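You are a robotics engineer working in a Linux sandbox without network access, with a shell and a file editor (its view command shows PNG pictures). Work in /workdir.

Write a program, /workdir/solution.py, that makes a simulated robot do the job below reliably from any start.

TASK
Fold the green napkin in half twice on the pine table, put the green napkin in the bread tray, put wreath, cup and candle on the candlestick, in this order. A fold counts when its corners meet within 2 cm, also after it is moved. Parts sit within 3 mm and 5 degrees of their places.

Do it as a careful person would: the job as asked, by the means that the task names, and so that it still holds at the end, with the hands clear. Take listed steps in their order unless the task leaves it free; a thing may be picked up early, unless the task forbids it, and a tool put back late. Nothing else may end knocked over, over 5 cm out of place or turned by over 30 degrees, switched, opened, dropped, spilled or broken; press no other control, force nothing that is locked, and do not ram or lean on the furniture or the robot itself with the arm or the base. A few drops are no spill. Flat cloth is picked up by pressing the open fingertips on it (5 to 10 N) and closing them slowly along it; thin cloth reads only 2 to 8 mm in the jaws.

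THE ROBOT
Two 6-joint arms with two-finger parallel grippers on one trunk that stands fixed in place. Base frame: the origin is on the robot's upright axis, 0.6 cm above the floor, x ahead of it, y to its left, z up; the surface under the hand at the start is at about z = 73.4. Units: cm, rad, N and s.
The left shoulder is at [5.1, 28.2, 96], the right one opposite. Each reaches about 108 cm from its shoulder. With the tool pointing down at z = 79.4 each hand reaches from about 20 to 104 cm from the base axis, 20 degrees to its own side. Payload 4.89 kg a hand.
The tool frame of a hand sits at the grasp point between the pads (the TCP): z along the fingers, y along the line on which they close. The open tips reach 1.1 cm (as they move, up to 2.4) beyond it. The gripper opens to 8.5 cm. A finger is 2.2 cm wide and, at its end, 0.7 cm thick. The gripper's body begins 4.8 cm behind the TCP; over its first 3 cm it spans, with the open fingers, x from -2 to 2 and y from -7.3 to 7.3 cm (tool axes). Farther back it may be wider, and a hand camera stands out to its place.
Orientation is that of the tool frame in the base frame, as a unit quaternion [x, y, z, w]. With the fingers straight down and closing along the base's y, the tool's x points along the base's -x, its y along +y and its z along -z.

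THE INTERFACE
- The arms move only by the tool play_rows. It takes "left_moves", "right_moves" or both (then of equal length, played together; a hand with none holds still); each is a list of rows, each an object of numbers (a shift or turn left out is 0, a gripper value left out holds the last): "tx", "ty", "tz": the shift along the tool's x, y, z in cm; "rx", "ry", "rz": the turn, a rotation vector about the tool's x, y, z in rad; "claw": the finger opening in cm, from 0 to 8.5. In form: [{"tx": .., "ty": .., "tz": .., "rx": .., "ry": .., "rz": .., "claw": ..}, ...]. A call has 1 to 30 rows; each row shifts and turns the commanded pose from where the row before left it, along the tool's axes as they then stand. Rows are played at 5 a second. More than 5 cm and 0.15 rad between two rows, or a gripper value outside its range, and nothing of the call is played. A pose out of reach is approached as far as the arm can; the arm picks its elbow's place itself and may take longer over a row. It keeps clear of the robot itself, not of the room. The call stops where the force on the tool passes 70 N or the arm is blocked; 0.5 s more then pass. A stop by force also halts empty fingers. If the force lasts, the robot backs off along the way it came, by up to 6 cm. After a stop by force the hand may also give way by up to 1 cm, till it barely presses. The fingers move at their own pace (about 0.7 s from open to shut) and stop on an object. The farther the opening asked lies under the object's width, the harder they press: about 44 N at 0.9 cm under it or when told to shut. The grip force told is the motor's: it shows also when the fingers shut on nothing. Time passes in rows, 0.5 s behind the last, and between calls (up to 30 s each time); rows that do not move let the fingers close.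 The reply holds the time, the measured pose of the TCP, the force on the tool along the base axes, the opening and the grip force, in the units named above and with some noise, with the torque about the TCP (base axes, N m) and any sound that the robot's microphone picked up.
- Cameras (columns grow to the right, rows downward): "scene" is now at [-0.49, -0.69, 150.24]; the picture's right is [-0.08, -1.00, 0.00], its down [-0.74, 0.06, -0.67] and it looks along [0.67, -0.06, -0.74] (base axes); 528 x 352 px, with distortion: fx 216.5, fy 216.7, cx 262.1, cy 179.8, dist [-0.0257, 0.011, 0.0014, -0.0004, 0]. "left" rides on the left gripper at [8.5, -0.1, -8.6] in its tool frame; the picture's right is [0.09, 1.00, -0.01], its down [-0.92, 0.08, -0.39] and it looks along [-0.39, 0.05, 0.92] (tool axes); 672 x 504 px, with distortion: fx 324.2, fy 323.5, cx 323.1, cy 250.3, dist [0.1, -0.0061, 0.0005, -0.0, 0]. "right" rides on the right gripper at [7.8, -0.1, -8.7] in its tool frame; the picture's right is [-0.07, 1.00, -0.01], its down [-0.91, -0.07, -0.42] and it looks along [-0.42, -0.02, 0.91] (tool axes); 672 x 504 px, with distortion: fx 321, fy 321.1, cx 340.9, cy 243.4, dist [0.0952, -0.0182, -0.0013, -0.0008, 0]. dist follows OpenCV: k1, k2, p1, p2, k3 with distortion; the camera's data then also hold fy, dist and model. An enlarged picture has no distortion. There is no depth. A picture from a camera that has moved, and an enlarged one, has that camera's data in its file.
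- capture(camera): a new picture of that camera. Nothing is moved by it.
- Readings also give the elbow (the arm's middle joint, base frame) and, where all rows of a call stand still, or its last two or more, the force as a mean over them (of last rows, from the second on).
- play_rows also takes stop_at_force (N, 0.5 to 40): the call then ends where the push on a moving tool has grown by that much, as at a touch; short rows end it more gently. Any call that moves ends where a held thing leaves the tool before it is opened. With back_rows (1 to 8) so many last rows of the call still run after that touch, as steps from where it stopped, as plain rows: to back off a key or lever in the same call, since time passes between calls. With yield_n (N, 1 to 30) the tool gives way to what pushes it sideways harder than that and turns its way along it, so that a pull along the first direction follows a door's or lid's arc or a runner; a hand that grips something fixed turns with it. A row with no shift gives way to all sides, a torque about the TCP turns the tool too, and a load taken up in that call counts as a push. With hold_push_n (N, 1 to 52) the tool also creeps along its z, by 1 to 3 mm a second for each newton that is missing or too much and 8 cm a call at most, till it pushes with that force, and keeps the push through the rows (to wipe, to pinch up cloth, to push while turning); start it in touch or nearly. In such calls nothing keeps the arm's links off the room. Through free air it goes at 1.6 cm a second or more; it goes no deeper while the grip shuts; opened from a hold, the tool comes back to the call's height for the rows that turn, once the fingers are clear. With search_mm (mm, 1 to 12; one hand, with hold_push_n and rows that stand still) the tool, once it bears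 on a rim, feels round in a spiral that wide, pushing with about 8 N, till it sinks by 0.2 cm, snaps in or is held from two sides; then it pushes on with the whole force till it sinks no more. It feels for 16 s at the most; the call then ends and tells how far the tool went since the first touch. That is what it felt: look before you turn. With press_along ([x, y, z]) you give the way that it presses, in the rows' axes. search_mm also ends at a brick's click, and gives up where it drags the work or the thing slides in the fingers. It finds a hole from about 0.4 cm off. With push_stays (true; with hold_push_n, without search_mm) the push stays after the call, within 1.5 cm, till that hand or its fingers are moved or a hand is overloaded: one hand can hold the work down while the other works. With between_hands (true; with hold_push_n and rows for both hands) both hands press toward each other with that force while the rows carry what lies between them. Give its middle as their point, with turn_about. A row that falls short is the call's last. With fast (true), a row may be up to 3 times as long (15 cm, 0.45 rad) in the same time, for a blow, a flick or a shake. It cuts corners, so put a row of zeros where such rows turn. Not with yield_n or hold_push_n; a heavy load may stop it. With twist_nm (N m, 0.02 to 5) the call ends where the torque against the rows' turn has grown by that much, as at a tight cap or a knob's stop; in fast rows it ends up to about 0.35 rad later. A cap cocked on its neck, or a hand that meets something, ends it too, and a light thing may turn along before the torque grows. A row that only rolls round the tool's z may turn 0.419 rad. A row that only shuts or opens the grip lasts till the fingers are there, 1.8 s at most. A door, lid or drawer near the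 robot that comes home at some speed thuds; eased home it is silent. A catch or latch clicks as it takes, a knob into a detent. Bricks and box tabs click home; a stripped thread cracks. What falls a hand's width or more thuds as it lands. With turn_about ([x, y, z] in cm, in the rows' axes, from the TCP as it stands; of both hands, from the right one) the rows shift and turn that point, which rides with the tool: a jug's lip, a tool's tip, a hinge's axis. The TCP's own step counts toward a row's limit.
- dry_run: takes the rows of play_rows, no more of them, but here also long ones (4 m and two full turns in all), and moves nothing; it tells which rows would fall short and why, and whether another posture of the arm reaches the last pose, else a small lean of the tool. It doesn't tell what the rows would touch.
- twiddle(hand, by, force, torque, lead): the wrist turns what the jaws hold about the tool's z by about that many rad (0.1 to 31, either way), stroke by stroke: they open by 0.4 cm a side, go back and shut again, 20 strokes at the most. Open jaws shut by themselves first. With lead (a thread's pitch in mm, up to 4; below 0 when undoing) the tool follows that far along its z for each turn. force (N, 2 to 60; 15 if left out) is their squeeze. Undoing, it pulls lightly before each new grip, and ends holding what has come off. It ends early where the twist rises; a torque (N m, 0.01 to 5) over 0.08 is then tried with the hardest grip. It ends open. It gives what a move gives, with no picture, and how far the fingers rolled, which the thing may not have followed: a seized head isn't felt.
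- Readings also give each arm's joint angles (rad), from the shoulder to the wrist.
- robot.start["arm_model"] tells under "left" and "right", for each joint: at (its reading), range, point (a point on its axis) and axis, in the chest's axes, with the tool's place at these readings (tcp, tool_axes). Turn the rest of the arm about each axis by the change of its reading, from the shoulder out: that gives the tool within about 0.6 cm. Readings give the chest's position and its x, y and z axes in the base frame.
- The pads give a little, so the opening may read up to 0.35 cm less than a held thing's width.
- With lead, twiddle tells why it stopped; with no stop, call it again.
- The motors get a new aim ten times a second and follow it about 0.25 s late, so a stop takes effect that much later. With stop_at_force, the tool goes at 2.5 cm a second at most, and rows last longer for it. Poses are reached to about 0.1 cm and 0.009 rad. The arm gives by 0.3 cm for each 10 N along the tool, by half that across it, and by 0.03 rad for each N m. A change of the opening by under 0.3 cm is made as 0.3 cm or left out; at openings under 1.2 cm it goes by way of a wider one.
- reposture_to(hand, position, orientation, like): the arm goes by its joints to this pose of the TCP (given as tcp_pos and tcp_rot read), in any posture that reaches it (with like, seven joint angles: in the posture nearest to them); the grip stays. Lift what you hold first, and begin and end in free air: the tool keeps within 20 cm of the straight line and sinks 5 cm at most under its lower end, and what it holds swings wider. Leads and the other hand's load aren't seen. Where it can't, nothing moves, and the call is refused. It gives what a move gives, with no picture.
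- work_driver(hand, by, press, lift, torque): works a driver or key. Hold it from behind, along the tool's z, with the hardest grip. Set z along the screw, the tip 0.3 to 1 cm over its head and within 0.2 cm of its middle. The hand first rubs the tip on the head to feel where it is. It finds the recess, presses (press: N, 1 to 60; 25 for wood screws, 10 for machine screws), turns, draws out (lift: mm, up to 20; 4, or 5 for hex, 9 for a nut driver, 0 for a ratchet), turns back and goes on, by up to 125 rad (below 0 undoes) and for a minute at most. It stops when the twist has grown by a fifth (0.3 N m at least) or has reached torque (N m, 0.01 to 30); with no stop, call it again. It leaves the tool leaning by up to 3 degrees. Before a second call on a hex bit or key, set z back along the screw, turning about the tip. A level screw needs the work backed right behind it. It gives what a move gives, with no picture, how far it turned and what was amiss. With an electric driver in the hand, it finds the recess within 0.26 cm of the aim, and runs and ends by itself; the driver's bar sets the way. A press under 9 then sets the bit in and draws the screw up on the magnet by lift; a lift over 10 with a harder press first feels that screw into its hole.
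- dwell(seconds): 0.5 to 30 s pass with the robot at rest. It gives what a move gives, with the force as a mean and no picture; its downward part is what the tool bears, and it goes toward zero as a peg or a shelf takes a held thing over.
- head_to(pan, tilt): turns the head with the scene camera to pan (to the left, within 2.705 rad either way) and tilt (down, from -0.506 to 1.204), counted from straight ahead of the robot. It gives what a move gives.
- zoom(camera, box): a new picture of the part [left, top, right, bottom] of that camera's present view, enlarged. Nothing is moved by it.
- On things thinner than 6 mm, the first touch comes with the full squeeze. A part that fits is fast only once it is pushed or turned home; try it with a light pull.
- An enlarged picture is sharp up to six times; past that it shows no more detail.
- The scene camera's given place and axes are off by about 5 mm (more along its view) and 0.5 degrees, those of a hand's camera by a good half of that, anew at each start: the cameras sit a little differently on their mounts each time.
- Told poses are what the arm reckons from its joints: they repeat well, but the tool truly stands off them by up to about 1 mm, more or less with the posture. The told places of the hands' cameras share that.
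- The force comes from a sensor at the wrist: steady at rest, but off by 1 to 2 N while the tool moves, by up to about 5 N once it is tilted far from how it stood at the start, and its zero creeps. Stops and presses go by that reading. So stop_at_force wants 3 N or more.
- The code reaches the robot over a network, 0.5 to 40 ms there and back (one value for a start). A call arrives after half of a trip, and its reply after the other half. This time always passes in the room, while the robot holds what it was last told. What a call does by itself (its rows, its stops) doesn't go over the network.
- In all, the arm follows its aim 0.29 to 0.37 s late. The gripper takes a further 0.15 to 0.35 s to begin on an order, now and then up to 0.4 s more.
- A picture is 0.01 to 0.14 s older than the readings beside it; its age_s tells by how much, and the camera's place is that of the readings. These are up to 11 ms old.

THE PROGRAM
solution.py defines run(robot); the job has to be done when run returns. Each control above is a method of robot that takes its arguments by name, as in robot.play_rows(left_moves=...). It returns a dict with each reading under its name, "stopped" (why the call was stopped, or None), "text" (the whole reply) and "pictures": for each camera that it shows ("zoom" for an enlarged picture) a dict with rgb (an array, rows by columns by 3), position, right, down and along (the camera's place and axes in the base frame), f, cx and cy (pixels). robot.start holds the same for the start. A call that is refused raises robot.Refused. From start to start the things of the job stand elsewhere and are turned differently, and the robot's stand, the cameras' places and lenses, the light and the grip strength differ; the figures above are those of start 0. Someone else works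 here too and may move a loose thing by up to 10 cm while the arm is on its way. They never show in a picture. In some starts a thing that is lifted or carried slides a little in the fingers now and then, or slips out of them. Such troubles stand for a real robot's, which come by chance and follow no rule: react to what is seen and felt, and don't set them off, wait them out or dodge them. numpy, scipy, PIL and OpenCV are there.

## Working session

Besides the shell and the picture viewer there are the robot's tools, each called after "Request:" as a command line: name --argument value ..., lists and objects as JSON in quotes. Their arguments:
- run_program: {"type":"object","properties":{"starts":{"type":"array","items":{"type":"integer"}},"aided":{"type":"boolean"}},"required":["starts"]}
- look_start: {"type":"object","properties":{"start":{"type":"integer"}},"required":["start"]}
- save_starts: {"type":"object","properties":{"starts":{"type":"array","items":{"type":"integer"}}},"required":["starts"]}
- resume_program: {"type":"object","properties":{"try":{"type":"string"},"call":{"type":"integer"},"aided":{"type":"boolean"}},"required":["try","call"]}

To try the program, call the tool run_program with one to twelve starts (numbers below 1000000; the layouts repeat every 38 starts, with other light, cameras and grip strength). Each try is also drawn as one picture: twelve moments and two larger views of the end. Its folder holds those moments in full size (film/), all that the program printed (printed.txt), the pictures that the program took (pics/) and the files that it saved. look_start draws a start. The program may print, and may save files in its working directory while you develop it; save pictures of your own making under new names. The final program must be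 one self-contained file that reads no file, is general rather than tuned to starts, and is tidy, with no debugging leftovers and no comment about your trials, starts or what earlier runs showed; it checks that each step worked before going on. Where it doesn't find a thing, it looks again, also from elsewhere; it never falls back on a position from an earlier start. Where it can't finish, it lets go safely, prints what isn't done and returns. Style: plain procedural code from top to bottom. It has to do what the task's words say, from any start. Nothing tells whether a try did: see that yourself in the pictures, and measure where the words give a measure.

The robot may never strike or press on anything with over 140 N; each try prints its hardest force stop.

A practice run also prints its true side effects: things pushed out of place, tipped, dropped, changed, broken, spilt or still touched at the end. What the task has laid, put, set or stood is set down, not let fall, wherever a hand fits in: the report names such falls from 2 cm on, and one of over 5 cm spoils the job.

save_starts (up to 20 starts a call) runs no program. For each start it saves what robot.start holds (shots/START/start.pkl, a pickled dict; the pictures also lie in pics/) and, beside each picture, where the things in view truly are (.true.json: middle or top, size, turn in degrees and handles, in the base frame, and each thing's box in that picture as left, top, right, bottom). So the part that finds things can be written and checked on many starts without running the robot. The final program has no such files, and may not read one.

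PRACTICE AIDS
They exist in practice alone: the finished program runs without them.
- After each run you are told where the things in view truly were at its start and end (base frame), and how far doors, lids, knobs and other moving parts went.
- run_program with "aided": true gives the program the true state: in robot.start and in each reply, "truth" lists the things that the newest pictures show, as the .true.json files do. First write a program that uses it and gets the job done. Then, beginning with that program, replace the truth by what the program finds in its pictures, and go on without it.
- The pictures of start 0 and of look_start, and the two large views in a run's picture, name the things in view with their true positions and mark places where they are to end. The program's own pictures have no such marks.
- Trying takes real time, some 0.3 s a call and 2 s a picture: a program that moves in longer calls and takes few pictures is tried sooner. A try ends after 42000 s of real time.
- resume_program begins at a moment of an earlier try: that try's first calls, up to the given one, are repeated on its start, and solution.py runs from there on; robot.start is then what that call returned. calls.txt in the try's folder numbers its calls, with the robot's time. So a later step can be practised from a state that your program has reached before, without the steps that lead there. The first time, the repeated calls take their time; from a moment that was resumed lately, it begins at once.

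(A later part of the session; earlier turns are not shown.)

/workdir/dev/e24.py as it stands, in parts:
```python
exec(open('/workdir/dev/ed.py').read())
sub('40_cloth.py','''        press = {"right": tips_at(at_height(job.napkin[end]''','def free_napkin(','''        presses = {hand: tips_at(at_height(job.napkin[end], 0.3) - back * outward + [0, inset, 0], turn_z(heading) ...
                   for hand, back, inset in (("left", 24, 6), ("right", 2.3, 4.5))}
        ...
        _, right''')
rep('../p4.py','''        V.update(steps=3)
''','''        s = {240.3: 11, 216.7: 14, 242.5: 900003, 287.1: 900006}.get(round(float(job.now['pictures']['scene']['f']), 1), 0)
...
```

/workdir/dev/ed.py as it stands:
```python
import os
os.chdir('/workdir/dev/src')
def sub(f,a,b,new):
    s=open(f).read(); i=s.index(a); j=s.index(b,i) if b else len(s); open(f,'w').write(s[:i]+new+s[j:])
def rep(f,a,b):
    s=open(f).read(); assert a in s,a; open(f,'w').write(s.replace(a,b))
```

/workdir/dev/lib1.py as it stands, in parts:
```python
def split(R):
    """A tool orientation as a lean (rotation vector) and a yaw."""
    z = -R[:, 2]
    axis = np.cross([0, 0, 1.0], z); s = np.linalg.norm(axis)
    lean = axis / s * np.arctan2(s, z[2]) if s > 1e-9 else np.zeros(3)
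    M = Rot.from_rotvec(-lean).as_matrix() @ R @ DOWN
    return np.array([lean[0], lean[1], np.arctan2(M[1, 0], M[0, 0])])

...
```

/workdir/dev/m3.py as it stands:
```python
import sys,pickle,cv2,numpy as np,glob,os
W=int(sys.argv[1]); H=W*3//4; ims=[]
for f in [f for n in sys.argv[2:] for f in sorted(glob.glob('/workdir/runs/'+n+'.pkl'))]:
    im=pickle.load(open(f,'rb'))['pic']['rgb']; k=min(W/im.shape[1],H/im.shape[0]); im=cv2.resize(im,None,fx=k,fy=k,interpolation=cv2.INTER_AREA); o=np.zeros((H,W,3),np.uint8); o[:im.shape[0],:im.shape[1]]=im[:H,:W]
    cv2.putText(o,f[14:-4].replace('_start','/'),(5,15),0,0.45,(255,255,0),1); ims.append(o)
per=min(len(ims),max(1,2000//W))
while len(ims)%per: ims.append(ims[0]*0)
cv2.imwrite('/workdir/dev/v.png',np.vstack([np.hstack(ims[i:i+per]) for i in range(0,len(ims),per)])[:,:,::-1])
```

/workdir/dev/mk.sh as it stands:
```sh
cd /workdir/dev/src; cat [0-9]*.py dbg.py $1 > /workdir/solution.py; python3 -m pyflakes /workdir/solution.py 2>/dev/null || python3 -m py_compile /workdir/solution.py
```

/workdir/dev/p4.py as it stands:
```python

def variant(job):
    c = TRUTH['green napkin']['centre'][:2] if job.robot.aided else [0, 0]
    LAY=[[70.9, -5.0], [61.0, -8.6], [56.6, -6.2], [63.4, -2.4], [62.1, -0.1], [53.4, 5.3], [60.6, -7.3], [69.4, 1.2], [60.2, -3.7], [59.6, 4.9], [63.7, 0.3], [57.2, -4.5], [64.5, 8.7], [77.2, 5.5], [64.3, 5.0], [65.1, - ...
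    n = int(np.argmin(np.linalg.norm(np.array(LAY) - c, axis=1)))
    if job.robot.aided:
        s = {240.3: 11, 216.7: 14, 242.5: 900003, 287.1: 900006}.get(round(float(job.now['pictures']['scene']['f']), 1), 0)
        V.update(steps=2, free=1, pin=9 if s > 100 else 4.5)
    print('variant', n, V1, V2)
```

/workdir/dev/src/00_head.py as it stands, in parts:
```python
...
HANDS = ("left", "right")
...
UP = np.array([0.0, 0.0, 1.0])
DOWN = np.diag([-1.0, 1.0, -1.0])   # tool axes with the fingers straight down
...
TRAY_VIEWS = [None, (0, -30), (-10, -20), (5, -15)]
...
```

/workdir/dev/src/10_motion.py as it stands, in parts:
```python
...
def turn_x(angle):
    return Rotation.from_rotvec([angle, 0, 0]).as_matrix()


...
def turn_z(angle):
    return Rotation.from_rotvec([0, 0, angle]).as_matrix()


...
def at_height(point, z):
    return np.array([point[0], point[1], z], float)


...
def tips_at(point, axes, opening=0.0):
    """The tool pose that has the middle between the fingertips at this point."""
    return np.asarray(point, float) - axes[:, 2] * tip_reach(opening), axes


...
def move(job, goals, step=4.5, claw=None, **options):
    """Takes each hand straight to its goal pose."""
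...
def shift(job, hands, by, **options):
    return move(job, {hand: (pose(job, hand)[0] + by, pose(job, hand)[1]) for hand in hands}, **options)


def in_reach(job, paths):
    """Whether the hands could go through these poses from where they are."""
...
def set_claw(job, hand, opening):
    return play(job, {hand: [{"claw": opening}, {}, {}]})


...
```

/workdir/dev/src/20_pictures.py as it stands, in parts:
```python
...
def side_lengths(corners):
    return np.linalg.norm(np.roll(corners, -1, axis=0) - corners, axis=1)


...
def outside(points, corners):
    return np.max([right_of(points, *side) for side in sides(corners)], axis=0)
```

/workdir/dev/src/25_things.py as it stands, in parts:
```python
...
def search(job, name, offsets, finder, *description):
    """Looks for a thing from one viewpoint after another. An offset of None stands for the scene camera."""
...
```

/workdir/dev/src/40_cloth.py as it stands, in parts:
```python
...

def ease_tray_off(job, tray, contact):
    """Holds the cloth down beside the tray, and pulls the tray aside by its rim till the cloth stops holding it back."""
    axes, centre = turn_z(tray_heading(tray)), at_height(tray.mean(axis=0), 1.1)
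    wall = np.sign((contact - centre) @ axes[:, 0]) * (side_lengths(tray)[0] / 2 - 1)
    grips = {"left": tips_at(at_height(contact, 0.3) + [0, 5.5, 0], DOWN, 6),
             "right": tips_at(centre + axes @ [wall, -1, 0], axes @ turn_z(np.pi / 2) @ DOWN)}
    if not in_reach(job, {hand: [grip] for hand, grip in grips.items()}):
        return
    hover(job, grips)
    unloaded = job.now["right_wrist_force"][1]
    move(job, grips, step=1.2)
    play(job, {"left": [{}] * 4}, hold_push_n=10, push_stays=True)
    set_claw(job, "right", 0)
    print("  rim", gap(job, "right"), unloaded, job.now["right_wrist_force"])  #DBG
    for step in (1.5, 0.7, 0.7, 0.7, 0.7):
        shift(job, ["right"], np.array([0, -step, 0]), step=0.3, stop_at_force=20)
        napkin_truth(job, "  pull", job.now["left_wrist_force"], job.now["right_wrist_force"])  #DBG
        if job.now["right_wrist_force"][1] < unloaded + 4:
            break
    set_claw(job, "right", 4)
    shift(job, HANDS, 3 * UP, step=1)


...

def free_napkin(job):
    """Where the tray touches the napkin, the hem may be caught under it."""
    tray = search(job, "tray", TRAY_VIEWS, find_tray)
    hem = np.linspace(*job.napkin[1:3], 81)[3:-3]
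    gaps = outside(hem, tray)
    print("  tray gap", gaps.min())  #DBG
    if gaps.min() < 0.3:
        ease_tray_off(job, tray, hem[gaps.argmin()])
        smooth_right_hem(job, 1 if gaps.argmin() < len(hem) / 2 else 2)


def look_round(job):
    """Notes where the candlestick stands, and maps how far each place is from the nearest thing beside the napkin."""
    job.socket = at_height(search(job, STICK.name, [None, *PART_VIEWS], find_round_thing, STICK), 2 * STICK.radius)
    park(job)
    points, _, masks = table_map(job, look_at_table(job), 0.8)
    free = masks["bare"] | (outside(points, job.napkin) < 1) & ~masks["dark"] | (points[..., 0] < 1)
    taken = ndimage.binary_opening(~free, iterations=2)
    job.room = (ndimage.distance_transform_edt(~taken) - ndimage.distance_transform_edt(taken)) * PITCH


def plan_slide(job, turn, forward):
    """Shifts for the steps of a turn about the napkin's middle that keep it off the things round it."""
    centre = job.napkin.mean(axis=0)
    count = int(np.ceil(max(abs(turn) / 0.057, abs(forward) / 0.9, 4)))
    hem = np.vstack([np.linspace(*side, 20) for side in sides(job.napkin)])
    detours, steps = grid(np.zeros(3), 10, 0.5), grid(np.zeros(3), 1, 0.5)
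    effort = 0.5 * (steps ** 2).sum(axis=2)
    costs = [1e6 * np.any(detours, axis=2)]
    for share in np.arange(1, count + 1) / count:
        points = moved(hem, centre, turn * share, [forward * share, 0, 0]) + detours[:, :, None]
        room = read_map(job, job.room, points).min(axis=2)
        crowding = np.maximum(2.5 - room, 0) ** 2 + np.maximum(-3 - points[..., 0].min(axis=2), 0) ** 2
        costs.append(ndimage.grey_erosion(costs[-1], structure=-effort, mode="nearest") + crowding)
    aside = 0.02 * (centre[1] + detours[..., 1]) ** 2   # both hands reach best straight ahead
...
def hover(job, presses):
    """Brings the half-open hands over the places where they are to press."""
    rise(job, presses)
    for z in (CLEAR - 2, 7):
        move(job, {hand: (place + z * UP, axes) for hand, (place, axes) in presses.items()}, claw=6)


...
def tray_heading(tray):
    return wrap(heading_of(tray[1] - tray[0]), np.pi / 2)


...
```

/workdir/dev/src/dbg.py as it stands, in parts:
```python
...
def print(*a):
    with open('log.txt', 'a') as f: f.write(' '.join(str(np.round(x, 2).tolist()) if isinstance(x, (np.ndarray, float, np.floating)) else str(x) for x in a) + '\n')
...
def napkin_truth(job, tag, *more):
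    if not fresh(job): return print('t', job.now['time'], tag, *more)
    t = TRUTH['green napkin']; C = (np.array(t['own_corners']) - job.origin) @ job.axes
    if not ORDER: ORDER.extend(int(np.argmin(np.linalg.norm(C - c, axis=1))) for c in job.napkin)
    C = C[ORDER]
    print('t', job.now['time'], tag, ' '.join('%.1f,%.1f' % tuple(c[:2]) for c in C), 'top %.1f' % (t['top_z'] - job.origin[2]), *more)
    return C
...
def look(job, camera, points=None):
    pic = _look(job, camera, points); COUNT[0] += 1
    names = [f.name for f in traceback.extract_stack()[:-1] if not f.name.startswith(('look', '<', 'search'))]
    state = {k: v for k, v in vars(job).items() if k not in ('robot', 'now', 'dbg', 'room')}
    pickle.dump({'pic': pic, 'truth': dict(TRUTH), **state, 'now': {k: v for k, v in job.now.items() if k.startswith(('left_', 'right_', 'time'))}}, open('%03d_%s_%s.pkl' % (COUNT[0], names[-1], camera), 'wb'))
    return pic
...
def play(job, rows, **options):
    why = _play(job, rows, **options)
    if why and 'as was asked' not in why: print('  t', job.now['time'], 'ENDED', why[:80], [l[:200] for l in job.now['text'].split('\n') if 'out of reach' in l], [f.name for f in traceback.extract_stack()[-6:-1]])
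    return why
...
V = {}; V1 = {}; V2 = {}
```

View /workdir/dev/v.png

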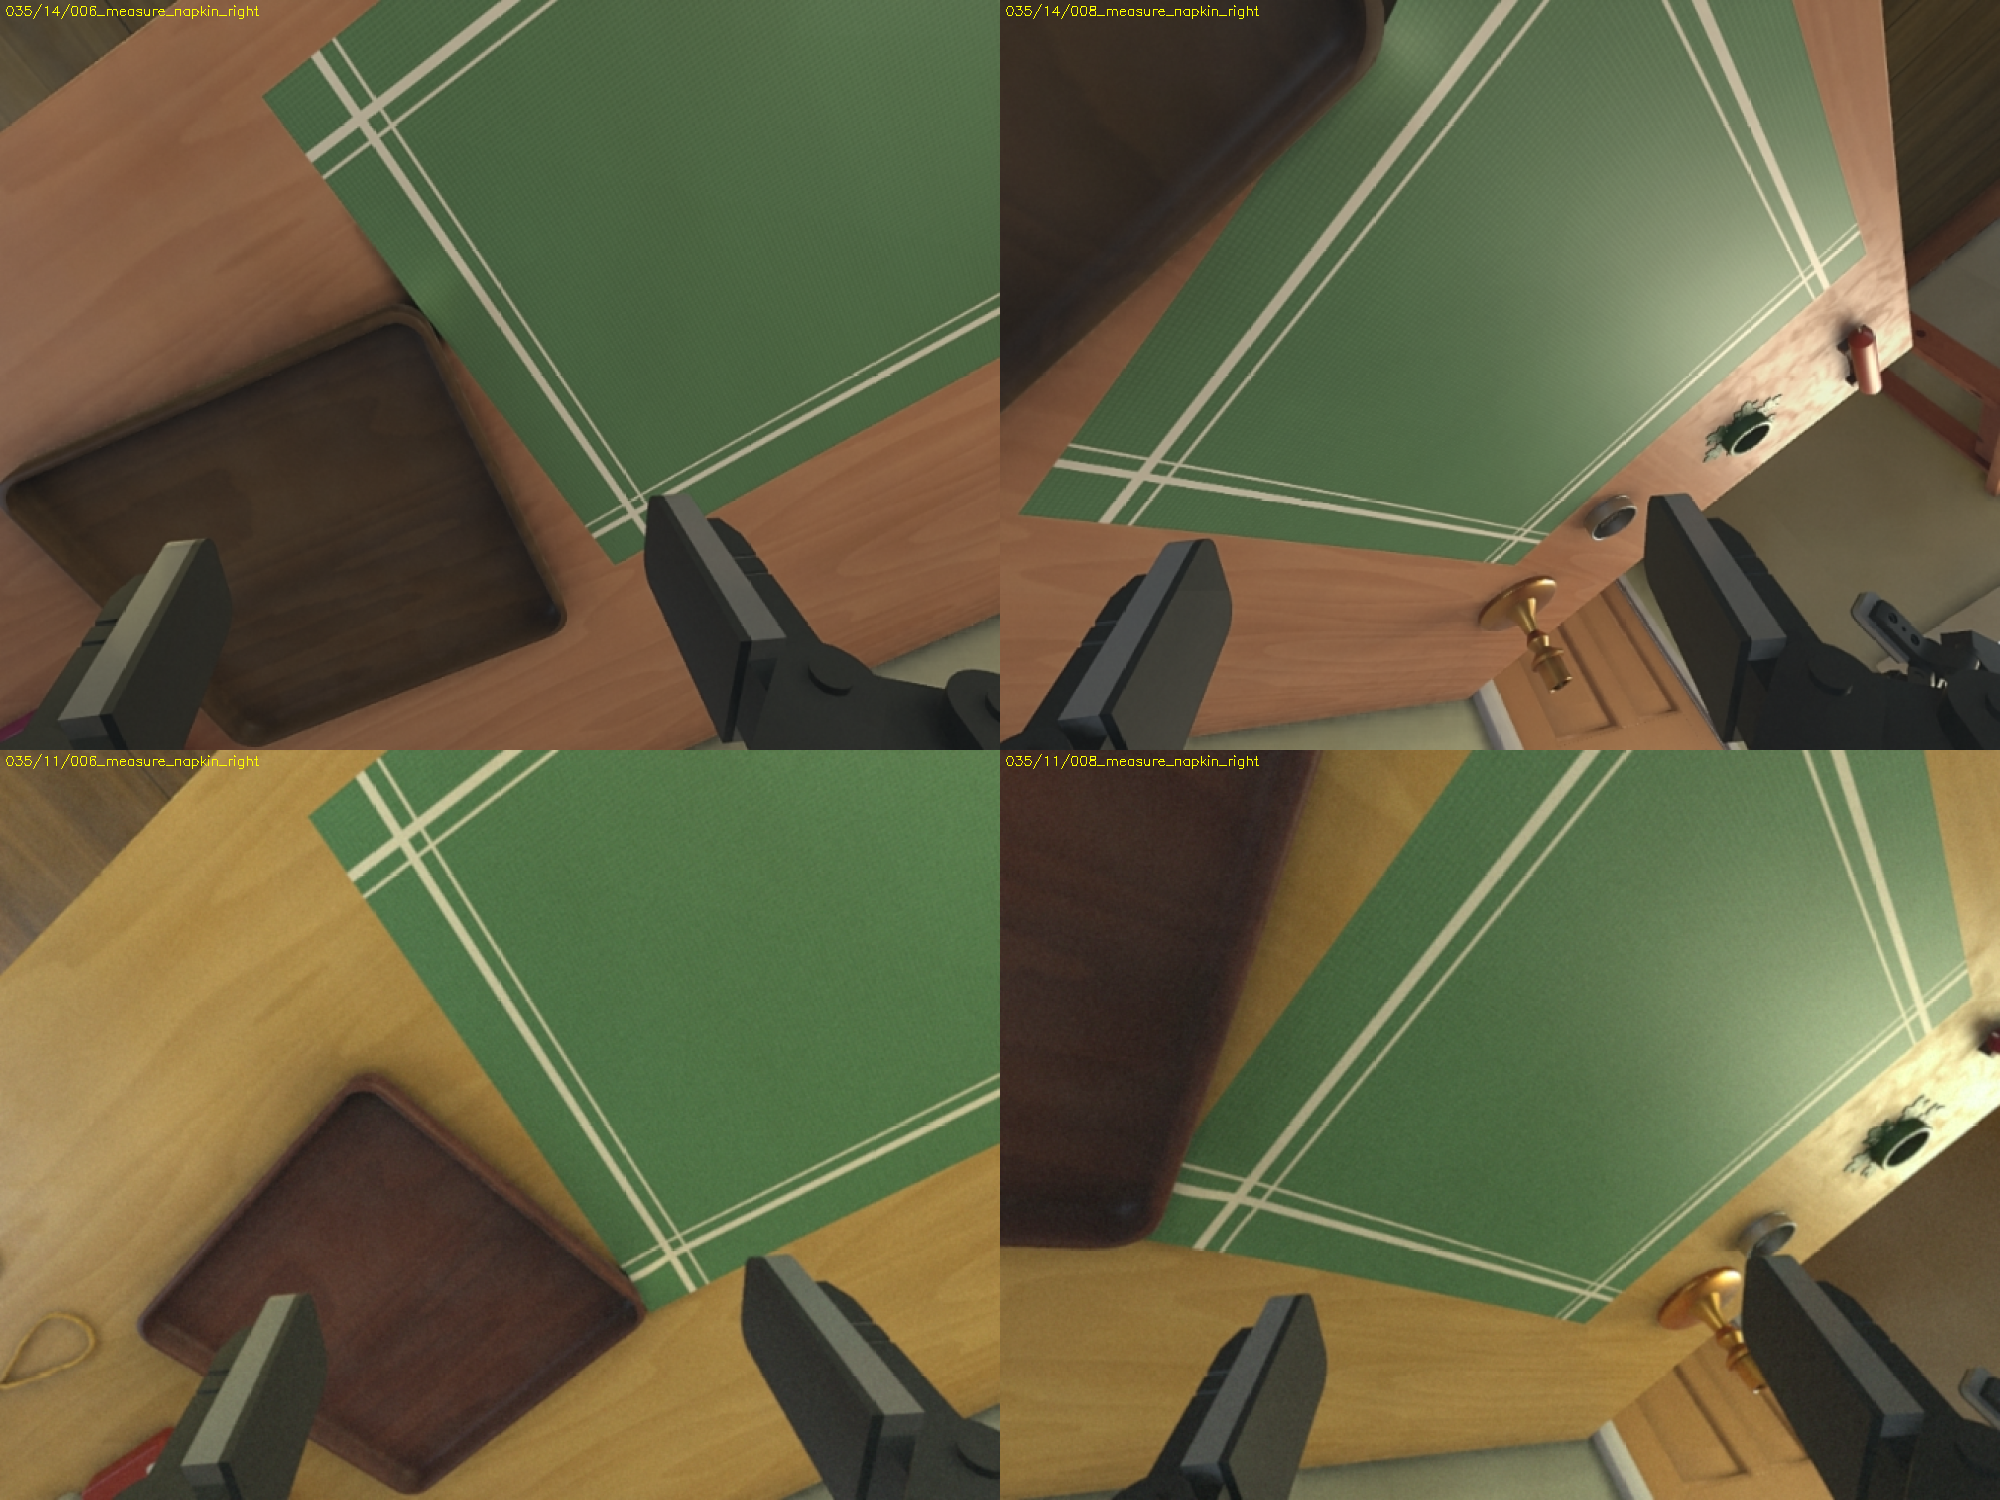

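```bash
cd /workdir/dev; cat > e25.py <<'E'
exec(open('/workdir/dev/ed.py').read())
sub('40_cloth.py','def ease_tray_off(','def look_round(','''def free_napkin(job):
    """Where the tray touches the napkin, the hem may be caught in it. Then holds the hem down and eases the tray off."""
    tray = search(job, "tray", TRAY_VIEWS, find_tray)
    hem = np.linspace(*job.napkin[1:3], 81)[3:-3]
    print("  tray gap", outside(hem, tray).min(), hem[outside(hem, tray).argmin()])  #DBG
    if outside(hem, tray).min() > 0.3:
        return
    contact = at_height(hem[outside(hem, tray).argmin()], 0.8)
    axes, centre = turn_z(tray_heading(tray)), at_height(tray.mean(axis=0), 1.1)
    wall = np.sign((contact - centre) @ axes[:, 0]) * (side_lengths(tray)[0] / 2 - 1)
    grips = {"left": tips_at(contact + [0, V["inset"], 0], turn_x(-0.25) @ turn_z(V["yaw"]) @ DOWN),
             "right": tips_at(centre + axes @ [wall, -3, 0], axes @ turn_z(np.pi / 2) @ DOWN)}
    if not in_reach(job, {hand: [grip] for hand, grip in grips.items()}):
        print("  ENDED no reach")  #DBG
        return
    hover(job, grips)
    set_claw(job, "left", V["claw"])
    unloaded = job.now["right_wrist_force"][1]
    move(job, grips, step=1.2)
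    play(job, {"left": [{}] * 4}, hold_push_n=V["pin"], push_stays=True, press_along=(-UP @ grips["left"][1]).tolist())
    set_claw(job, "right", 0)
    napkin_truth(job, "  pull0", job.now["left_wrist_force"], job.now["right_wrist_force"]); look(job, "left")  #DBG
    for _ in range(V["n"]):
        shift(job, ["right"], np.array(V["by"]), step=3)
        napkin_truth(job, "  pull", job.now["left_wrist_force"], job.now["right_wrist_force"])  #DBG
    look(job, "left")
    if V["by"][2]:
        shift(job, ["right"], np.array([0, -1.5, 0]), step=0.4)
        shift(job, ["right"], -V["n"] * V["by"][2] * UP, step=0.4)
    set_claw(job, "right", 4)
    shift(job, HANDS, 3 * UP, step=1)


''')
rep('../p4.py','''        s = {240.3: 11, 216.7: 14, 242.5: 900003, 287.1: 900006}.get(round(float(job.now['pictures']['scene']['f']), 1), 0)
        V.update(steps=2, free=1, pin=9 if s > 100 else 4.5)
''','''        s = {240.3: 0, 216.7: 0, 242.5: 1, 287.1: 1, 265.5: 2, 284.3: 3, 245.8: 2, 235.6: 3}.get(round(float(job.now['pictures']['scene']['f']), 1), 0)
        V.update(steps=2, free=1, pin=20, inset=1.2, yaw=0, claw=0, n=5, by=[0, -0.5, 0])
        V.update([{}, dict(pin=35, n=1, by=[0, -2.5, 0]), dict(yaw=-1.57, claw=2.5, inset=1.6), dict(n=4, by=[0, 0, 0.6])][s])
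''')
E
python3 e25.py; sh mk.sh ../p4.py; python3 -c "
exec(open('ld.py').read())
print(turn_x(-0.25)@DOWN, (turn_x(-0.25)@turn_z(-1.57)@DOWN)[:,0])"
```

```text
[[-1.    0.    0.  ]
 [ 0.    0.97 -0.25]
 [ 0.   -0.25 -0.97]] [-0.    0.97 -0.25]
```

Request:
run_program --starts '[11,14,900003,900006,49,52,87,90]' --aided true

```text
start 11: the program ran to its end; ended at 65 s after 61 calls; force stops 0; side effects: none; picture: runs/037_start11/film.png
truly, at the start (base frame, cm): green napkin middle [57.2, -4.5, 73.6], its own corners [[37.5, 15.8, 73.6], [36.9, -24.2, 73.6], [76.7, -24.8, 74.1], [77.5, 15.2, 73.6]], 100% lying open; pine table top [68.6, -53.3, 73.6], turned -177.0 degrees; bread tray top [65.1, -40.2, 74.2], turned -77.0 degrees; brass candlestick middle [70.5, 27.7, 78.4], turned 99.0 degrees; leaf wreath middle [47.0, 27.6, 74.4], turned -167.0 degrees; drip cup middle [60.9, 24.7, 74.4], turned -110.0 degrees; red candle middle [35.4, 27.8, 75.0], turned -164.0 degrees; bread tray middle [65.1, -40.2, 74.9], turned -77.0 degrees; candle rest middle [35.3, 28.1, 74.1], turned -74.0 degrees; door lever middle [99.9, 60.2, 101.7], turned to -0.0 degrees (shut 0.0, open 40.0)
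truly, at the end (base frame, cm): green napkin middle [58.4, -5.8, 73.6], its own corners [[38.4, 14.2, 73.6], [38.6, -25.8, 73.6], [76.9, -25.9, 74.2], [78.5, 14.1, 73.6]], 100% lying open; pine table top [68.6, -53.3, 73.6], turned -177.0 degrees; bread tray top [65.6, -41.6, 74.2], turned -79.0 degrees; brass candlestick middle [70.5, 27.7, 78.4], turned 99.0 degrees; leaf wreath middle [47.0, 27.6, 74.4], turned -167.0 degrees; drip cup middle [60.9, 24.7, 74.4], turned -110.0 degrees; red candle middle [35.4, 27.8, 75.0], turned -164.0 degrees
truly, parts that move: door lever turns from 0 (shut) to 40 (open) degrees: -0 at the start, -0 to -0 on the way, -0 at the end

start 14: the program ran to its end; ended at 63 s after 61 calls; force stops 0; side effects: none; picture: runs/037_start14/film.png
truly, at the start (base frame, cm): green napkin middle [64.3, 5.0, 73.3], its own corners [[43.7, 24.3, 73.3], [45.0, -15.6, 73.3], [84.9, -14.4, 73.3], [83.6, 25.6, 73.3]], 100% lying open; pine table top [74.3, -44.5, 73.3], turned 179.0 degrees; bread tray top [69.8, -31.5, 73.8], turned -99.0 degrees; brass candlestick middle [89.1, 32.9, 77.9], turned -72.0 degrees; leaf wreath middle [59.5, 36.1, 74.0], turned -85.0 degrees; drip cup middle [74.2, 30.2, 74.0], turned -152.0 degrees; red candle middle [47.0, 39.5, 74.6], turned 87.0 degrees; candle rest middle [47.0, 39.8, 73.8], turned -93.0 degrees; bread tray middle [69.8, -31.5, 74.4], turned -99.0 degrees
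truly, at the end (base frame, cm): green napkin middle [63.7, 2.9, 73.4], its own corners [[44.3, 23.2, 73.3], [45.8, -16.8, 73.3], [82.0, -18.1, 73.3], [84.2, 21.9, 73.3]], 99% lying open; pine table top [74.3, -44.5, 73.3], turned 179.0 degrees; bread tray top [69.7, -33.6, 73.8], turned -97.0 degrees; brass candlestick middle [89.1, 32.9, 77.9], turned -72.0 degrees; leaf wreath middle [59.5, 36.1, 74.0], turned -85.0 degrees; drip cup middle [74.2, 30.2, 74.0], turned -152.0 degrees; red candle middle [47.0, 39.5, 74.6], turned 87.0 degrees

start 900003: the program ran to its end; ended at 59 s after 53 calls; force stops 1, the hardest at 117 N; side effects: none; picture: runs/037_start900003/film.png
truly, at the start (base frame, cm): green napkin middle [57.2, -4.5, 73.6], its own corners [[37.5, 15.8, 73.6], [36.9, -24.2, 73.6], [76.7, -24.8, 74.1], [77.5, 15.2, 73.6]], 100% lying open; pine table top [68.6, -53.3, 73.6], turned -177.0 degrees; bread tray top [65.1, -40.2, 74.2], turned -77.0 degrees; brass candlestick middle [70.5, 27.7, 78.4], turned 99.0 degrees; leaf wreath middle [47.0, 27.6, 74.4], turned -167.0 degrees; drip cup middle [60.9, 24.7, 74.4], turned -110.0 degrees; red candle middle [35.4, 27.8, 75.0], turned -164.0 degrees; bread tray middle [65.1, -40.2, 74.9], turned -77.0 degrees
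truly, at the end (base frame, cm): green napkin middle [58.5, -6.2, 73.6], its own corners [[39.3, 14.5, 73.6], [37.8, -25.5, 73.6], [76.7, -26.6, 74.2], [79.3, 13.0, 73.6]], 100% lying open; pine table top [68.6, -53.3, 73.6], turned -177.0 degrees; bread tray top [65.8, -41.9, 74.2], turned -77.0 degrees; brass candlestick middle [70.5, 27.7, 78.4], turned 99.0 degrees; leaf wreath middle [47.0, 27.6, 74.4], turned -167.0 degrees; drip cup middle [60.9, 24.7, 74.4], turned -110.0 degrees; red candle middle [35.4, 27.8, 75.0], turned -164.0 degrees

start 900006: the program ran to its end; ended at 62 s after 53 calls; force stops 1, the hardest at 70 N; side effects: none; picture: runs/037_start900006/film.png
truly, at the start (base frame, cm): green napkin middle [64.3, 5.0, 73.3], its own corners [[43.7, 24.3, 73.3], [45.0, -15.6, 73.3], [84.9, -14.4, 73.3], [83.6, 25.6, 73.3]], 100% lying open; pine table top [74.3, -44.5, 73.3], turned 179.0 degrees; bread tray top [69.8, -31.5, 73.8], turned -99.0 degrees; brass candlestick middle [89.1, 32.9, 77.9], turned -72.0 degrees; leaf wreath middle [59.5, 36.1, 74.0], turned -85.0 degrees; drip cup middle [74.2, 30.2, 74.0], turned -152.0 degrees; red candle middle [47.0, 39.5, 74.6], turned 87.0 degrees; candle rest middle [47.0, 39.8, 73.8], turned -93.0 degrees; bread tray middle [69.8, -31.5, 74.4], turned -99.0 degrees
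truly, at the end (base frame, cm): green napkin middle [63.7, 2.5, 73.3], its own corners [[43.4, 22.0, 73.3], [45.5, -18.0, 73.3], [83.5, -17.4, 73.3], [83.4, 22.6, 73.3]], 100% lying open; pine table top [74.3, -44.5, 73.3], turned 179.0 degrees; bread tray top [69.8, -33.4, 73.8], turned -98.0 degrees; brass candlestick middle [89.1, 32.9, 77.9], turned -72.0 degrees; leaf wreath middle [59.5, 36.1, 74.0], turned -85.0 degrees; drip cup middle [74.2, 30.2, 74.0], turned -152.0 degrees; red candle middle [47.0, 39.5, 74.6], turned 87.0 degrees

start 49: the program ran to its end; ended at 61 s after 61 calls; force stops 0; side effects: none; picture: runs/037_start49/film.png
truly, at the start (base frame, cm): green napkin middle [57.2, -4.5, 73.6], its own corners [[37.5, 15.8, 73.6], [36.9, -24.2, 73.6], [76.7, -24.8, 74.1], [77.5, 15.2, 73.6]], 100% lying open; pine table top [68.6, -53.3, 73.6], turned -177.0 degrees; bread tray top [65.1, -40.2, 74.2], turned -77.0 degrees; brass candlestick middle [70.5, 27.7, 78.4], turned 99.0 degrees; leaf wreath middle [47.0, 27.6, 74.4], turned -167.0 degrees; drip cup middle [60.9, 24.7, 74.4], turned -110.0 degrees; red candle middle [35.4, 27.8, 75.0], turned -164.0 degrees; candle rest middle [35.3, 28.1, 74.1], turned -74.0 degrees; bread tray middle [65.1, -40.2, 74.9], turned -77.0 degrees; door lever middle [99.9, 60.2, 101.7], turned to -0.0 degrees (shut 0.0, open 40.0)
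truly, at the end (base frame, cm): green napkin middle [58.1, -5.5, 73.7], its own corners [[38.1, 14.5, 73.6], [38.3, -25.5, 73.6], [76.1, -25.4, 74.1], [78.1, 14.3, 73.6]], 100% lying open; pine table top [68.6, -53.3, 73.6], turned -177.0 degrees; bread tray top [65.7, -42.0, 74.2], turned -77.0 degrees; brass candlestick middle [70.5, 27.7, 78.4], turned 99.0 degrees; leaf wreath middle [47.0, 27.6, 74.4], turned -167.0 degrees; drip cup middle [60.9, 24.7, 74.4], turned -110.0 degrees; red candle middle [35.4, 27.8, 75.0], turned -164.0 degrees
truly, parts that move: door lever turns from 0 (shut) to 40 (open) degrees: -0 at the start, -0 to -0 on the way, -0 at the end

start 52: the program ran to its end; ended at 64 s after 61 calls; force stops 0; side effects: none; picture: runs/037_start52/film.png
truly, at the start (base frame, cm): green napkin middle [64.3, 5.0, 73.3], its own corners [[43.7, 24.3, 73.3], [45.0, -15.6, 73.3], [84.9, -14.4, 73.3], [83.6, 25.6, 73.3]], 100% lying open; pine table top [74.3, -44.5, 73.3], turned 179.0 degrees; bread tray top [69.8, -31.5, 73.8], turned -99.0 degrees; brass candlestick middle [89.1, 32.9, 77.9], turned -72.0 degrees; leaf wreath middle [59.5, 36.1, 74.0], turned -85.0 degrees; drip cup middle [74.2, 30.2, 74.0], turned -152.0 degrees; red candle middle [47.0, 39.5, 74.6], turned 87.0 degrees; candle rest middle [47.0, 39.8, 73.8], turned -93.0 degrees; bread tray middle [69.8, -31.5, 74.4], turned -99.0 degrees
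truly, at the end (base frame, cm): green napkin middle [63.8, 3.2, 73.4], its own corners [[43.4, 22.5, 73.3], [46.9, -17.3, 73.3], [82.9, -16.9, 73.3], [83.4, 23.1, 73.3]], 99% lying open; pine table top [74.3, -44.5, 73.3], turned 179.0 degrees; bread tray top [69.6, -33.2, 73.8], turned -100.0 degrees; brass candlestick middle [89.1, 32.9, 77.9], turned -72.0 degrees; leaf wreath middle [59.5, 36.1, 74.0], turned -85.0 degrees; drip cup middle [74.2, 30.2, 74.0], turned -152.0 degrees; red candle middle [47.0, 39.5, 74.6], turned 87.0 degrees

start 87: the program ran to its end; ended at 70 s after 61 calls; force stops 0; side effects: none; picture: runs/037_start87/film.png
truly, at the start (base frame, cm): green napkin middle [57.2, -4.5, 73.6], its own corners [[37.5, 15.8, 73.6], [36.9, -24.2, 73.6], [76.7, -24.8, 74.1], [77.5, 15.2, 73.6]], 100% lying open; pine table top [68.6, -53.3, 73.6], turned -177.0 degrees; bread tray top [65.1, -40.2, 74.2], turned -77.0 degrees; brass candlestick middle [70.5, 27.7, 78.4], turned 99.0 degrees; leaf wreath middle [47.0, 27.6, 74.4], turned -167.0 degrees; drip cup middle [60.9, 24.7, 74.4], turned -110.0 degrees; red candle middle [35.4, 27.8, 75.0], turned -164.0 degrees; candle rest middle [35.3, 28.1, 74.1], turned -74.0 degrees; bread tray middle [65.1, -40.2, 74.9], turned -77.0 degrees
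truly, at the end (base frame, cm): green napkin middle [58.1, -5.8, 73.6], its own corners [[38.9, 15.0, 73.6], [37.3, -24.9, 73.6], [76.6, -26.3, 74.1], [78.9, 13.3, 73.6]], 100% lying open; pine table top [68.6, -53.3, 73.6], turned -177.0 degrees; bread tray top [65.3, -41.7, 74.2], turned -77.0 degrees; brass candlestick middle [70.5, 27.7, 78.4], turned 99.0 degrees; leaf wreath middle [47.0, 27.6, 74.4], turned -167.0 degrees; drip cup middle [60.9, 24.7, 74.4], turned -110.0 degrees; red candle middle [35.4, 27.8, 75.0], turned -164.0 degrees

start 90: the program ran to its end; ended at 65 s after 61 calls; force stops 0; side effects: none; picture: runs/037_start90/film.png
truly, at the start (base frame, cm): green napkin middle [64.3, 5.0, 73.3], its own corners [[43.7, 24.3, 73.3], [45.0, -15.6, 73.3], [84.9, -14.4, 73.3], [83.6, 25.6, 73.3]], 100% lying open; pine table top [74.3, -44.5, 73.3], turned 179.0 degrees; bread tray top [69.8, -31.5, 73.8], turned -99.0 degrees; brass candlestick middle [89.1, 32.9, 77.9], turned -72.0 degrees; leaf wreath middle [59.5, 36.1, 74.0], turned -85.0 degrees; drip cup middle [74.2, 30.2, 74.0], turned -152.0 degrees; red candle middle [47.0, 39.5, 74.6], turned 87.0 degrees; candle rest middle [47.0, 39.8, 73.8], turned -93.0 degrees; bread tray middle [69.8, -31.5, 74.4], turned -99.0 degrees
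truly, at the end (base frame, cm): green napkin middle [64.0, 3.2, 73.3], its own corners [[43.1, 22.2, 73.3], [45.7, -17.7, 73.3], [84.5, -16.0, 73.3], [83.1, 24.0, 73.3]], 100% lying open; pine table top [74.3, -44.5, 73.3], turned 179.0 degrees; bread tray top [69.8, -33.3, 73.8], turned -100.0 degrees; brass candlestick middle [89.1, 32.9, 77.9], turned -72.0 degrees; leaf wreath middle [59.5, 36.1, 74.0], turned -85.0 degrees; drip cup middle [74.2, 30.2, 74.0], turned -152.0 degrees; red candle middle [47.0, 39.5, 74.6], turned 87.0 degrees
```

```bash
cd /workdir/dev; cat > ps.py <<'E'
import sys,glob,re,numpy as np
for d in sorted(glob.glob('/workdir/runs/'+sys.argv[1]+'*')):
    print(d[14:])
    for l in open(d+'/log.txt'):
        if re.search('pull|smooth',l):
            C=np.array([list(map(float,c)) for c in re.findall(r' (-?[\d.]+),(-?[\d.]+)',l)[:4]])
            print('  ',l.split()[2],np.linalg.norm(C-np.roll(C,-1,0),axis=1)[:3].round(1),C[1:3,1].mean().round(1),l[l.index('top'):].strip())
        elif re.search('Stopped|tray gap|no reach',l): print(l.strip()[:100])
E
python3 ps.py 036; python3 m3.py 330 '036*/020_free_napkin_left' '036*/*track_outline_scene'
```

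```text
Traceback (most recent call last):
  File "/workdir/dev/m3.py", line 7, in <module>
    while len(ims)%per: ims.append(ims[0]*0)
          ~~~~~~~~^~~~
ZeroDivisionError: integer modulo by zero
```

View /workdir/dev/v.png

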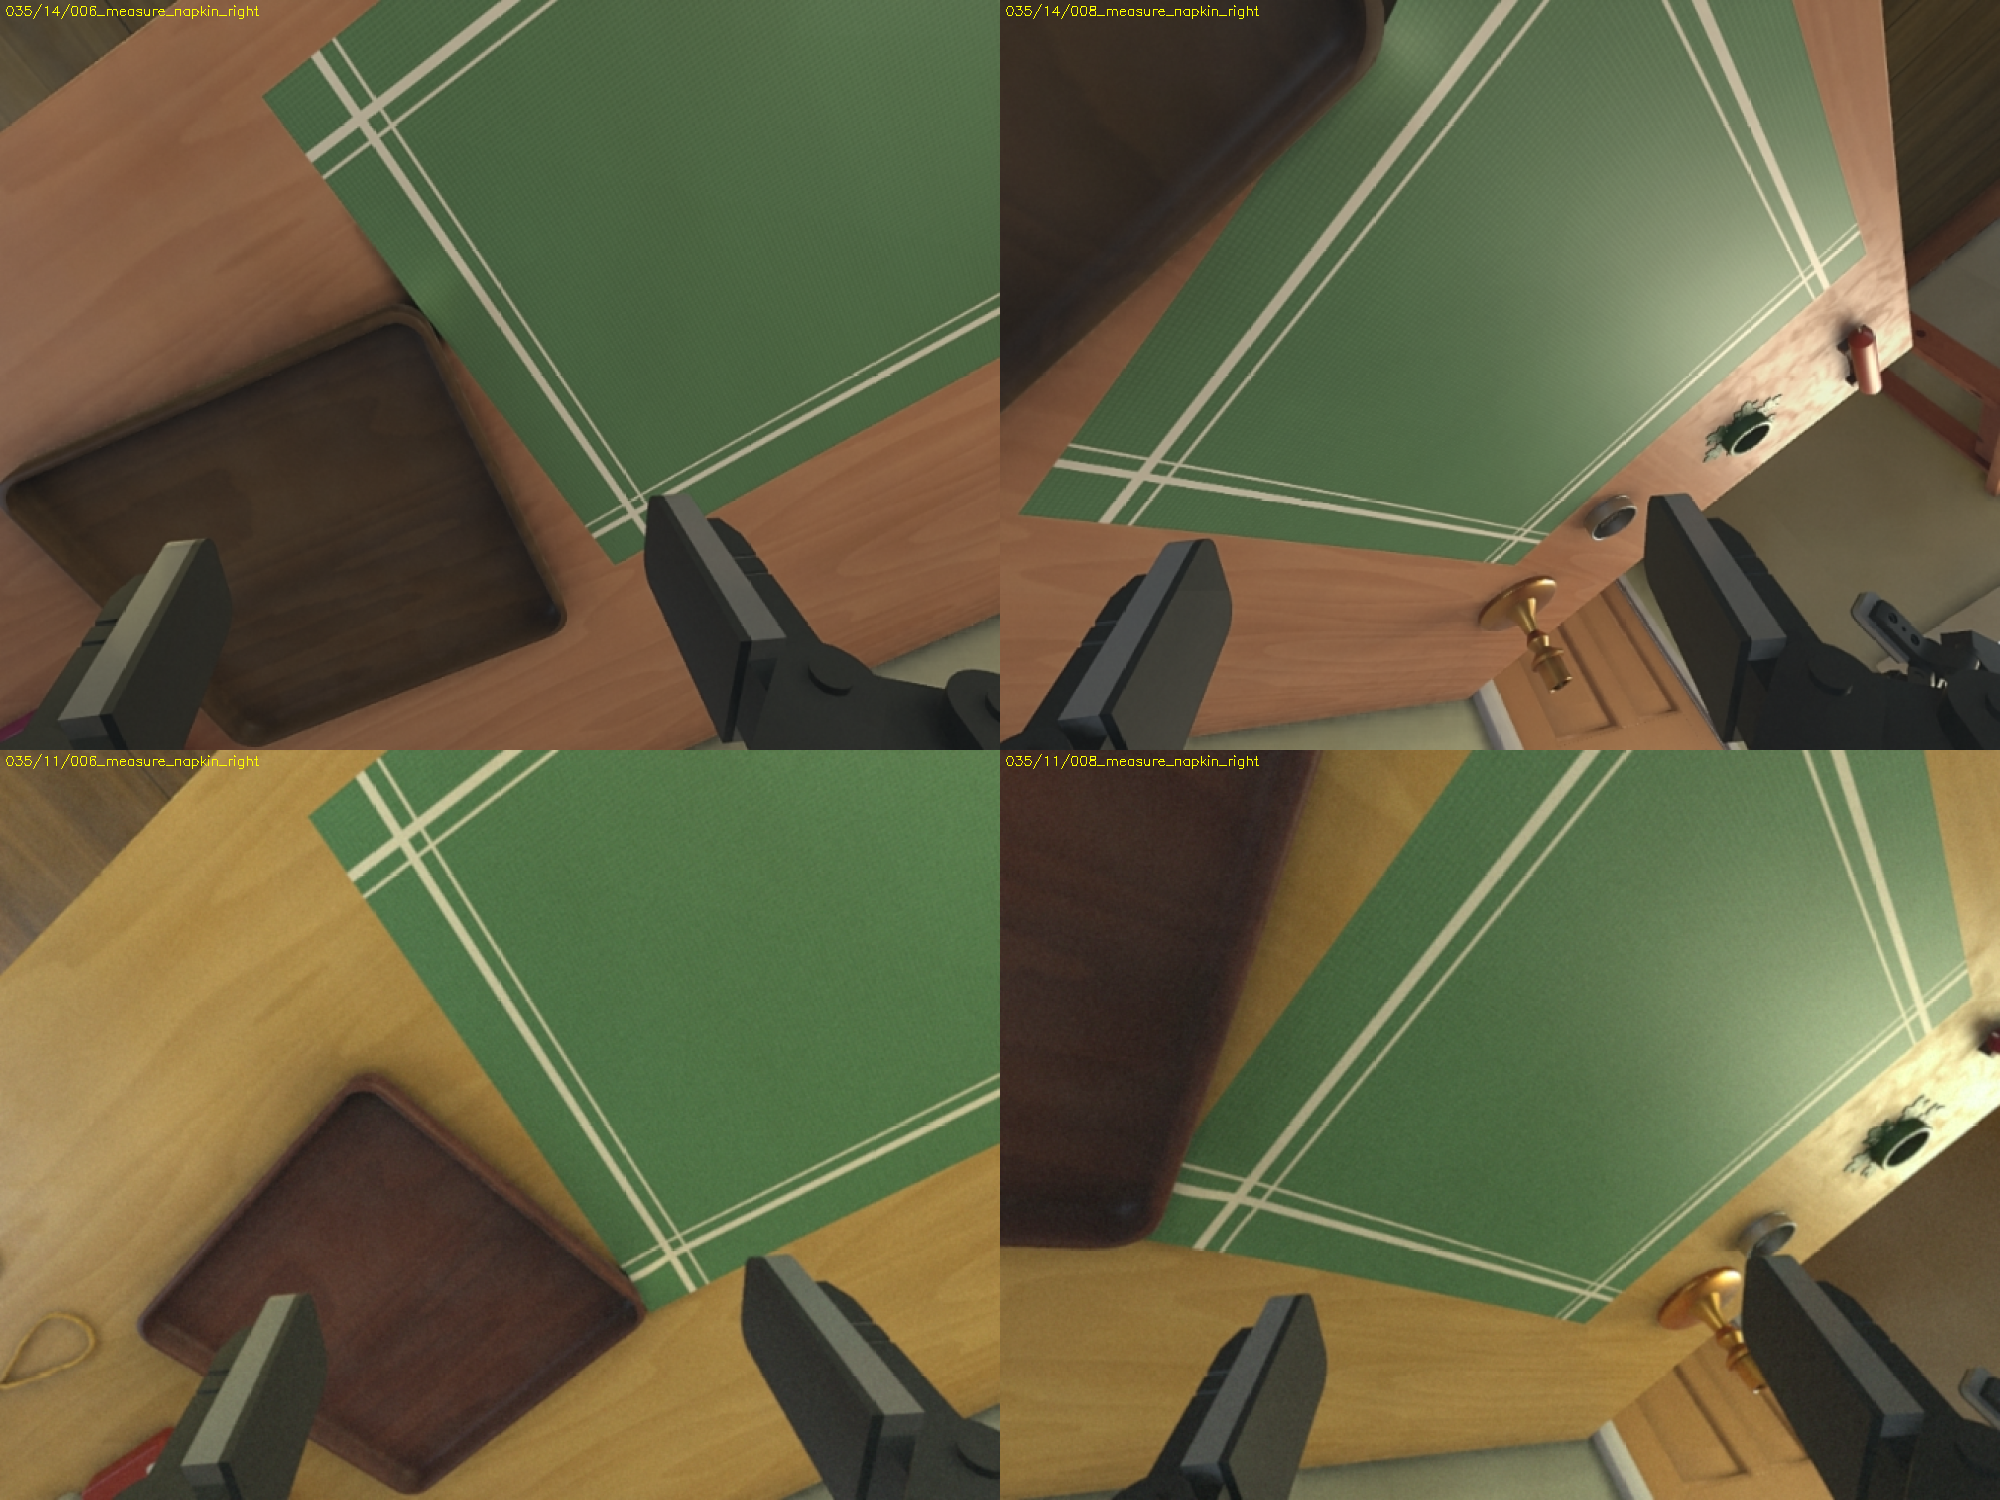

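```bash
cd /workdir/dev; python3 ps.py 037; python3 m3.py 400 '037_start[1589]?/020_free_napkin_left' '037_start[1589]?/019_free_napkin_left'
```

```text
037_start11
tray gap -0.98 [43.5, -28.94, 0.1]
   pull0 [40.  39.9 40. ] -27.7 top 0.7 [-1.9, 3.3, 18.6] [-2.7, -0.9, 0.3]
   pull [40.  39.9 39.9] -27.7 top 0.7 [-0.6, 1.3, 20.1] [-4.3, 6.8, 1.5]
   pull [40.  39.9 39.9] -28.5 top 0.7 [-2.8, 1.7, 15.2] [0.4, -0.2, 0.1]
   pull [40.  39.6 40. ] -28.6 top 0.7 [-1.3, -0.7, 16.4] [-0.2, 3.7, 0.1]
   pull [40.  38.8 40. ] -29.0 top 0.9 [-0.6, -1.5, 16.5] [-0.5, 5.7, 0.1]
   pull [40.1 38.6 40.2] -29.2 top 1.1 [-0.1, -2.2, 16.3] [-1.1, 6.7, 0.0]
   smooth [40.1 38.4 40. ] -29.1 top 1.0
037_start14
tray gap -0.24 [17.84, -14.28, 0.1]
   pull0 [40.1 39.7 40. ] -14.0 top 0.6 [-5.1, 2.4, 19.9] [1.6, 0.2, 0.0]
   pull [40.1 39.  40. ] -14.5 top 1.0 [-4.4, -0.9, 19.5] [2.4, 7.5, -0.1]
   pull [40.1 37.8 40. ] -15.2 top 1.3 [-2.0, -2.3, 19.8] [0.4, 5.6, -0.4]
   pull [40.  37.3 40. ] -15.6 top 1.5 [-2.0, -2.7, 19.4] [0.2, 7.7, 0.0]
   pull [40.1 36.4 39.9] -16.0 top 1.6 [-2.6, -3.0, 19.7] [0.0, 8.7, 1.6]
   pull [40.  35.8 40. ] -16.3 top 1.7 [-2.8, -2.5, 19.3] [-1.0, 1.1, 0.2]
   smooth [40.1 36.2 40. ] -16.3 top 1.7
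037_start49
tray gap -1.2 [43.06, -28.69, 0.1]
   pull0 [40.1 39.6 40. ] -27.6 top 0.6 [-1.4, 1.7, 20.3] [-1.4, 1.3, 0.0]
   pull [40.  39.2 39.8] -27.8 top 0.9 [-1.0, 1.3, 19.9] [-1.6, 4.6, 0.0]
   pull [40.  38.5 39.5] -28.2 top 0.9 [-1.2, 2.3, 20.6] [0.5, 4.7, -0.5]
   pull [40.  38.5 39.6] -28.3 top 1.0 [-1.0, 1.6, 20.6] [0.8, 7.2, -0.2]
   pull [40.  38.4 39.8] -28.4 top 1.0 [-0.8, 1.9, 20.3] [-0.7, 7.5, -0.1]
   pull [39.9 38.3 39.9] -28.5 top 1.0 [-0.7, 1.6, 20.5] [-1.3, 7.6, -0.2]
   smooth [40.  37.9 39.8] -28.5 top 0.9
037_start52
tray gap -0.79 [18.28, -14.23, 0.1]
   pull0 [40.1 38.9 40. ] -14.3 top 1.0 [0.4, -0.5, 20.1] [0.3, 0.9, 0.1]
   pull [40.1 38.3 40. ] -14.6 top 1.0 [0.4, -0.9, 20.1] [-0.3, 5.5, 4.4]
   pull [40.1 37.3 40. ] -15.0 top 1.3 [0.3, -1.5, 19.8] [0.7, 6.3, -0.3]
   pull [40.  36.8 40. ] -15.2 top 1.4 [-1.3, -2.8, 19.8] [0.1, 8.1, -0.1]
   pull [39.9 36.2 40. ] -15.6 top 1.5 [-1.6, -3.0, 19.9] [0.5, 7.9, 0.0]
   pull [40.  35.7 40. ] -16.0 top 1.7 [-1.6, -4.7, 19.6] [1.0, 9.6, 0.2]
   smooth [40. 36. 40.] -16.0 top 1.6
037_start87
tray gap -1.15 [43.01, -28.69, 0.1]
   pull0 [40.  39.8 40. ] -27.4 top 0.6 [-6.4, 4.0, 19.8] [0.1, 0.4, 0.0]
   pull [40.  39.8 40. ] -27.4 top 0.6 [-6.3, 4.6, 20.3] [0.2, 0.1, -6.3]
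   pull [40.  39.8 40. ] -27.4 top 0.6 [-4.3, 3.8, 20.3] [0.3, 0.4, -5.6]
   pull [40.  39.8 39.9] -27.4 top 0.7 [-4.1, 4.2, 19.9] [1.2, 1.8, -5.7]
   pull [40.  39.9 40. ] -27.4 top 0.7 [-3.1, 3.2, 19.3] [0.6, 3.3, -5.8]
   smooth [40.  39.3 39.7] -28.5 top 0.6
037_start90
tray gap -0.73 [18.69, -14.23, 0.1]
   pull0 [40.  39.8 40. ] -13.8 top 0.5 [-2.2, 4.6, 18.8] [0.3, -0.9, 2.5]
   pull [40.  39.8 40. ] -13.8 top 0.5 [-2.9, 5.6, 19.0] [-0.5, 1.4, -4.9]
   pull [40.  39.9 40. ] -13.9 top 0.5 [-2.7, 5.3, 19.3] [-0.2, 3.2, -4.9]
   pull [40.1 39.9 40. ] -13.9 top 0.5 [-1.7, 5.1, 18.5] [-2.2, 1.8, -4.7]
   pull [40.1 39.9 40. ] -14.0 top 0.6 [-1.1, 4.1, 18.4] [-0.6, 3.4, -5.2]
   smooth [40.  38.9 40.1] -15.7 top 0.7
037_start900003
tray gap -1.27 [43.08, -28.92, 0.1]
   pull0 [40.  39.9 40. ] -27.7 top 0.7 [-6.1, 6.7, 34.4] [-2.5, -0.6, -0.3]
   pull [40.  38.8 39.8] -29.3 top 0.7 [0.9, 1.1, 1.3] [-0.8, -1.5, 0.2]
   smooth [40.  38.9 39.7] -29.2 top 0.8
037_start900006
tray gap -0.23 [17.73, -14.3, 0.1]
   pull0 [40.1 39.9 40. ] -13.9 top 0.5 [-9.8, 7.8, 36.0] [-1.8, -1.6, 1.3]
   pull [40.1 38.2 40. ] -16.5 top 1.3 [-5.2, 3.3, 31.2] [0.8, 3.2, -0.6]
   smooth [40.1 38.  40. ] -16.6 top 1.1
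```

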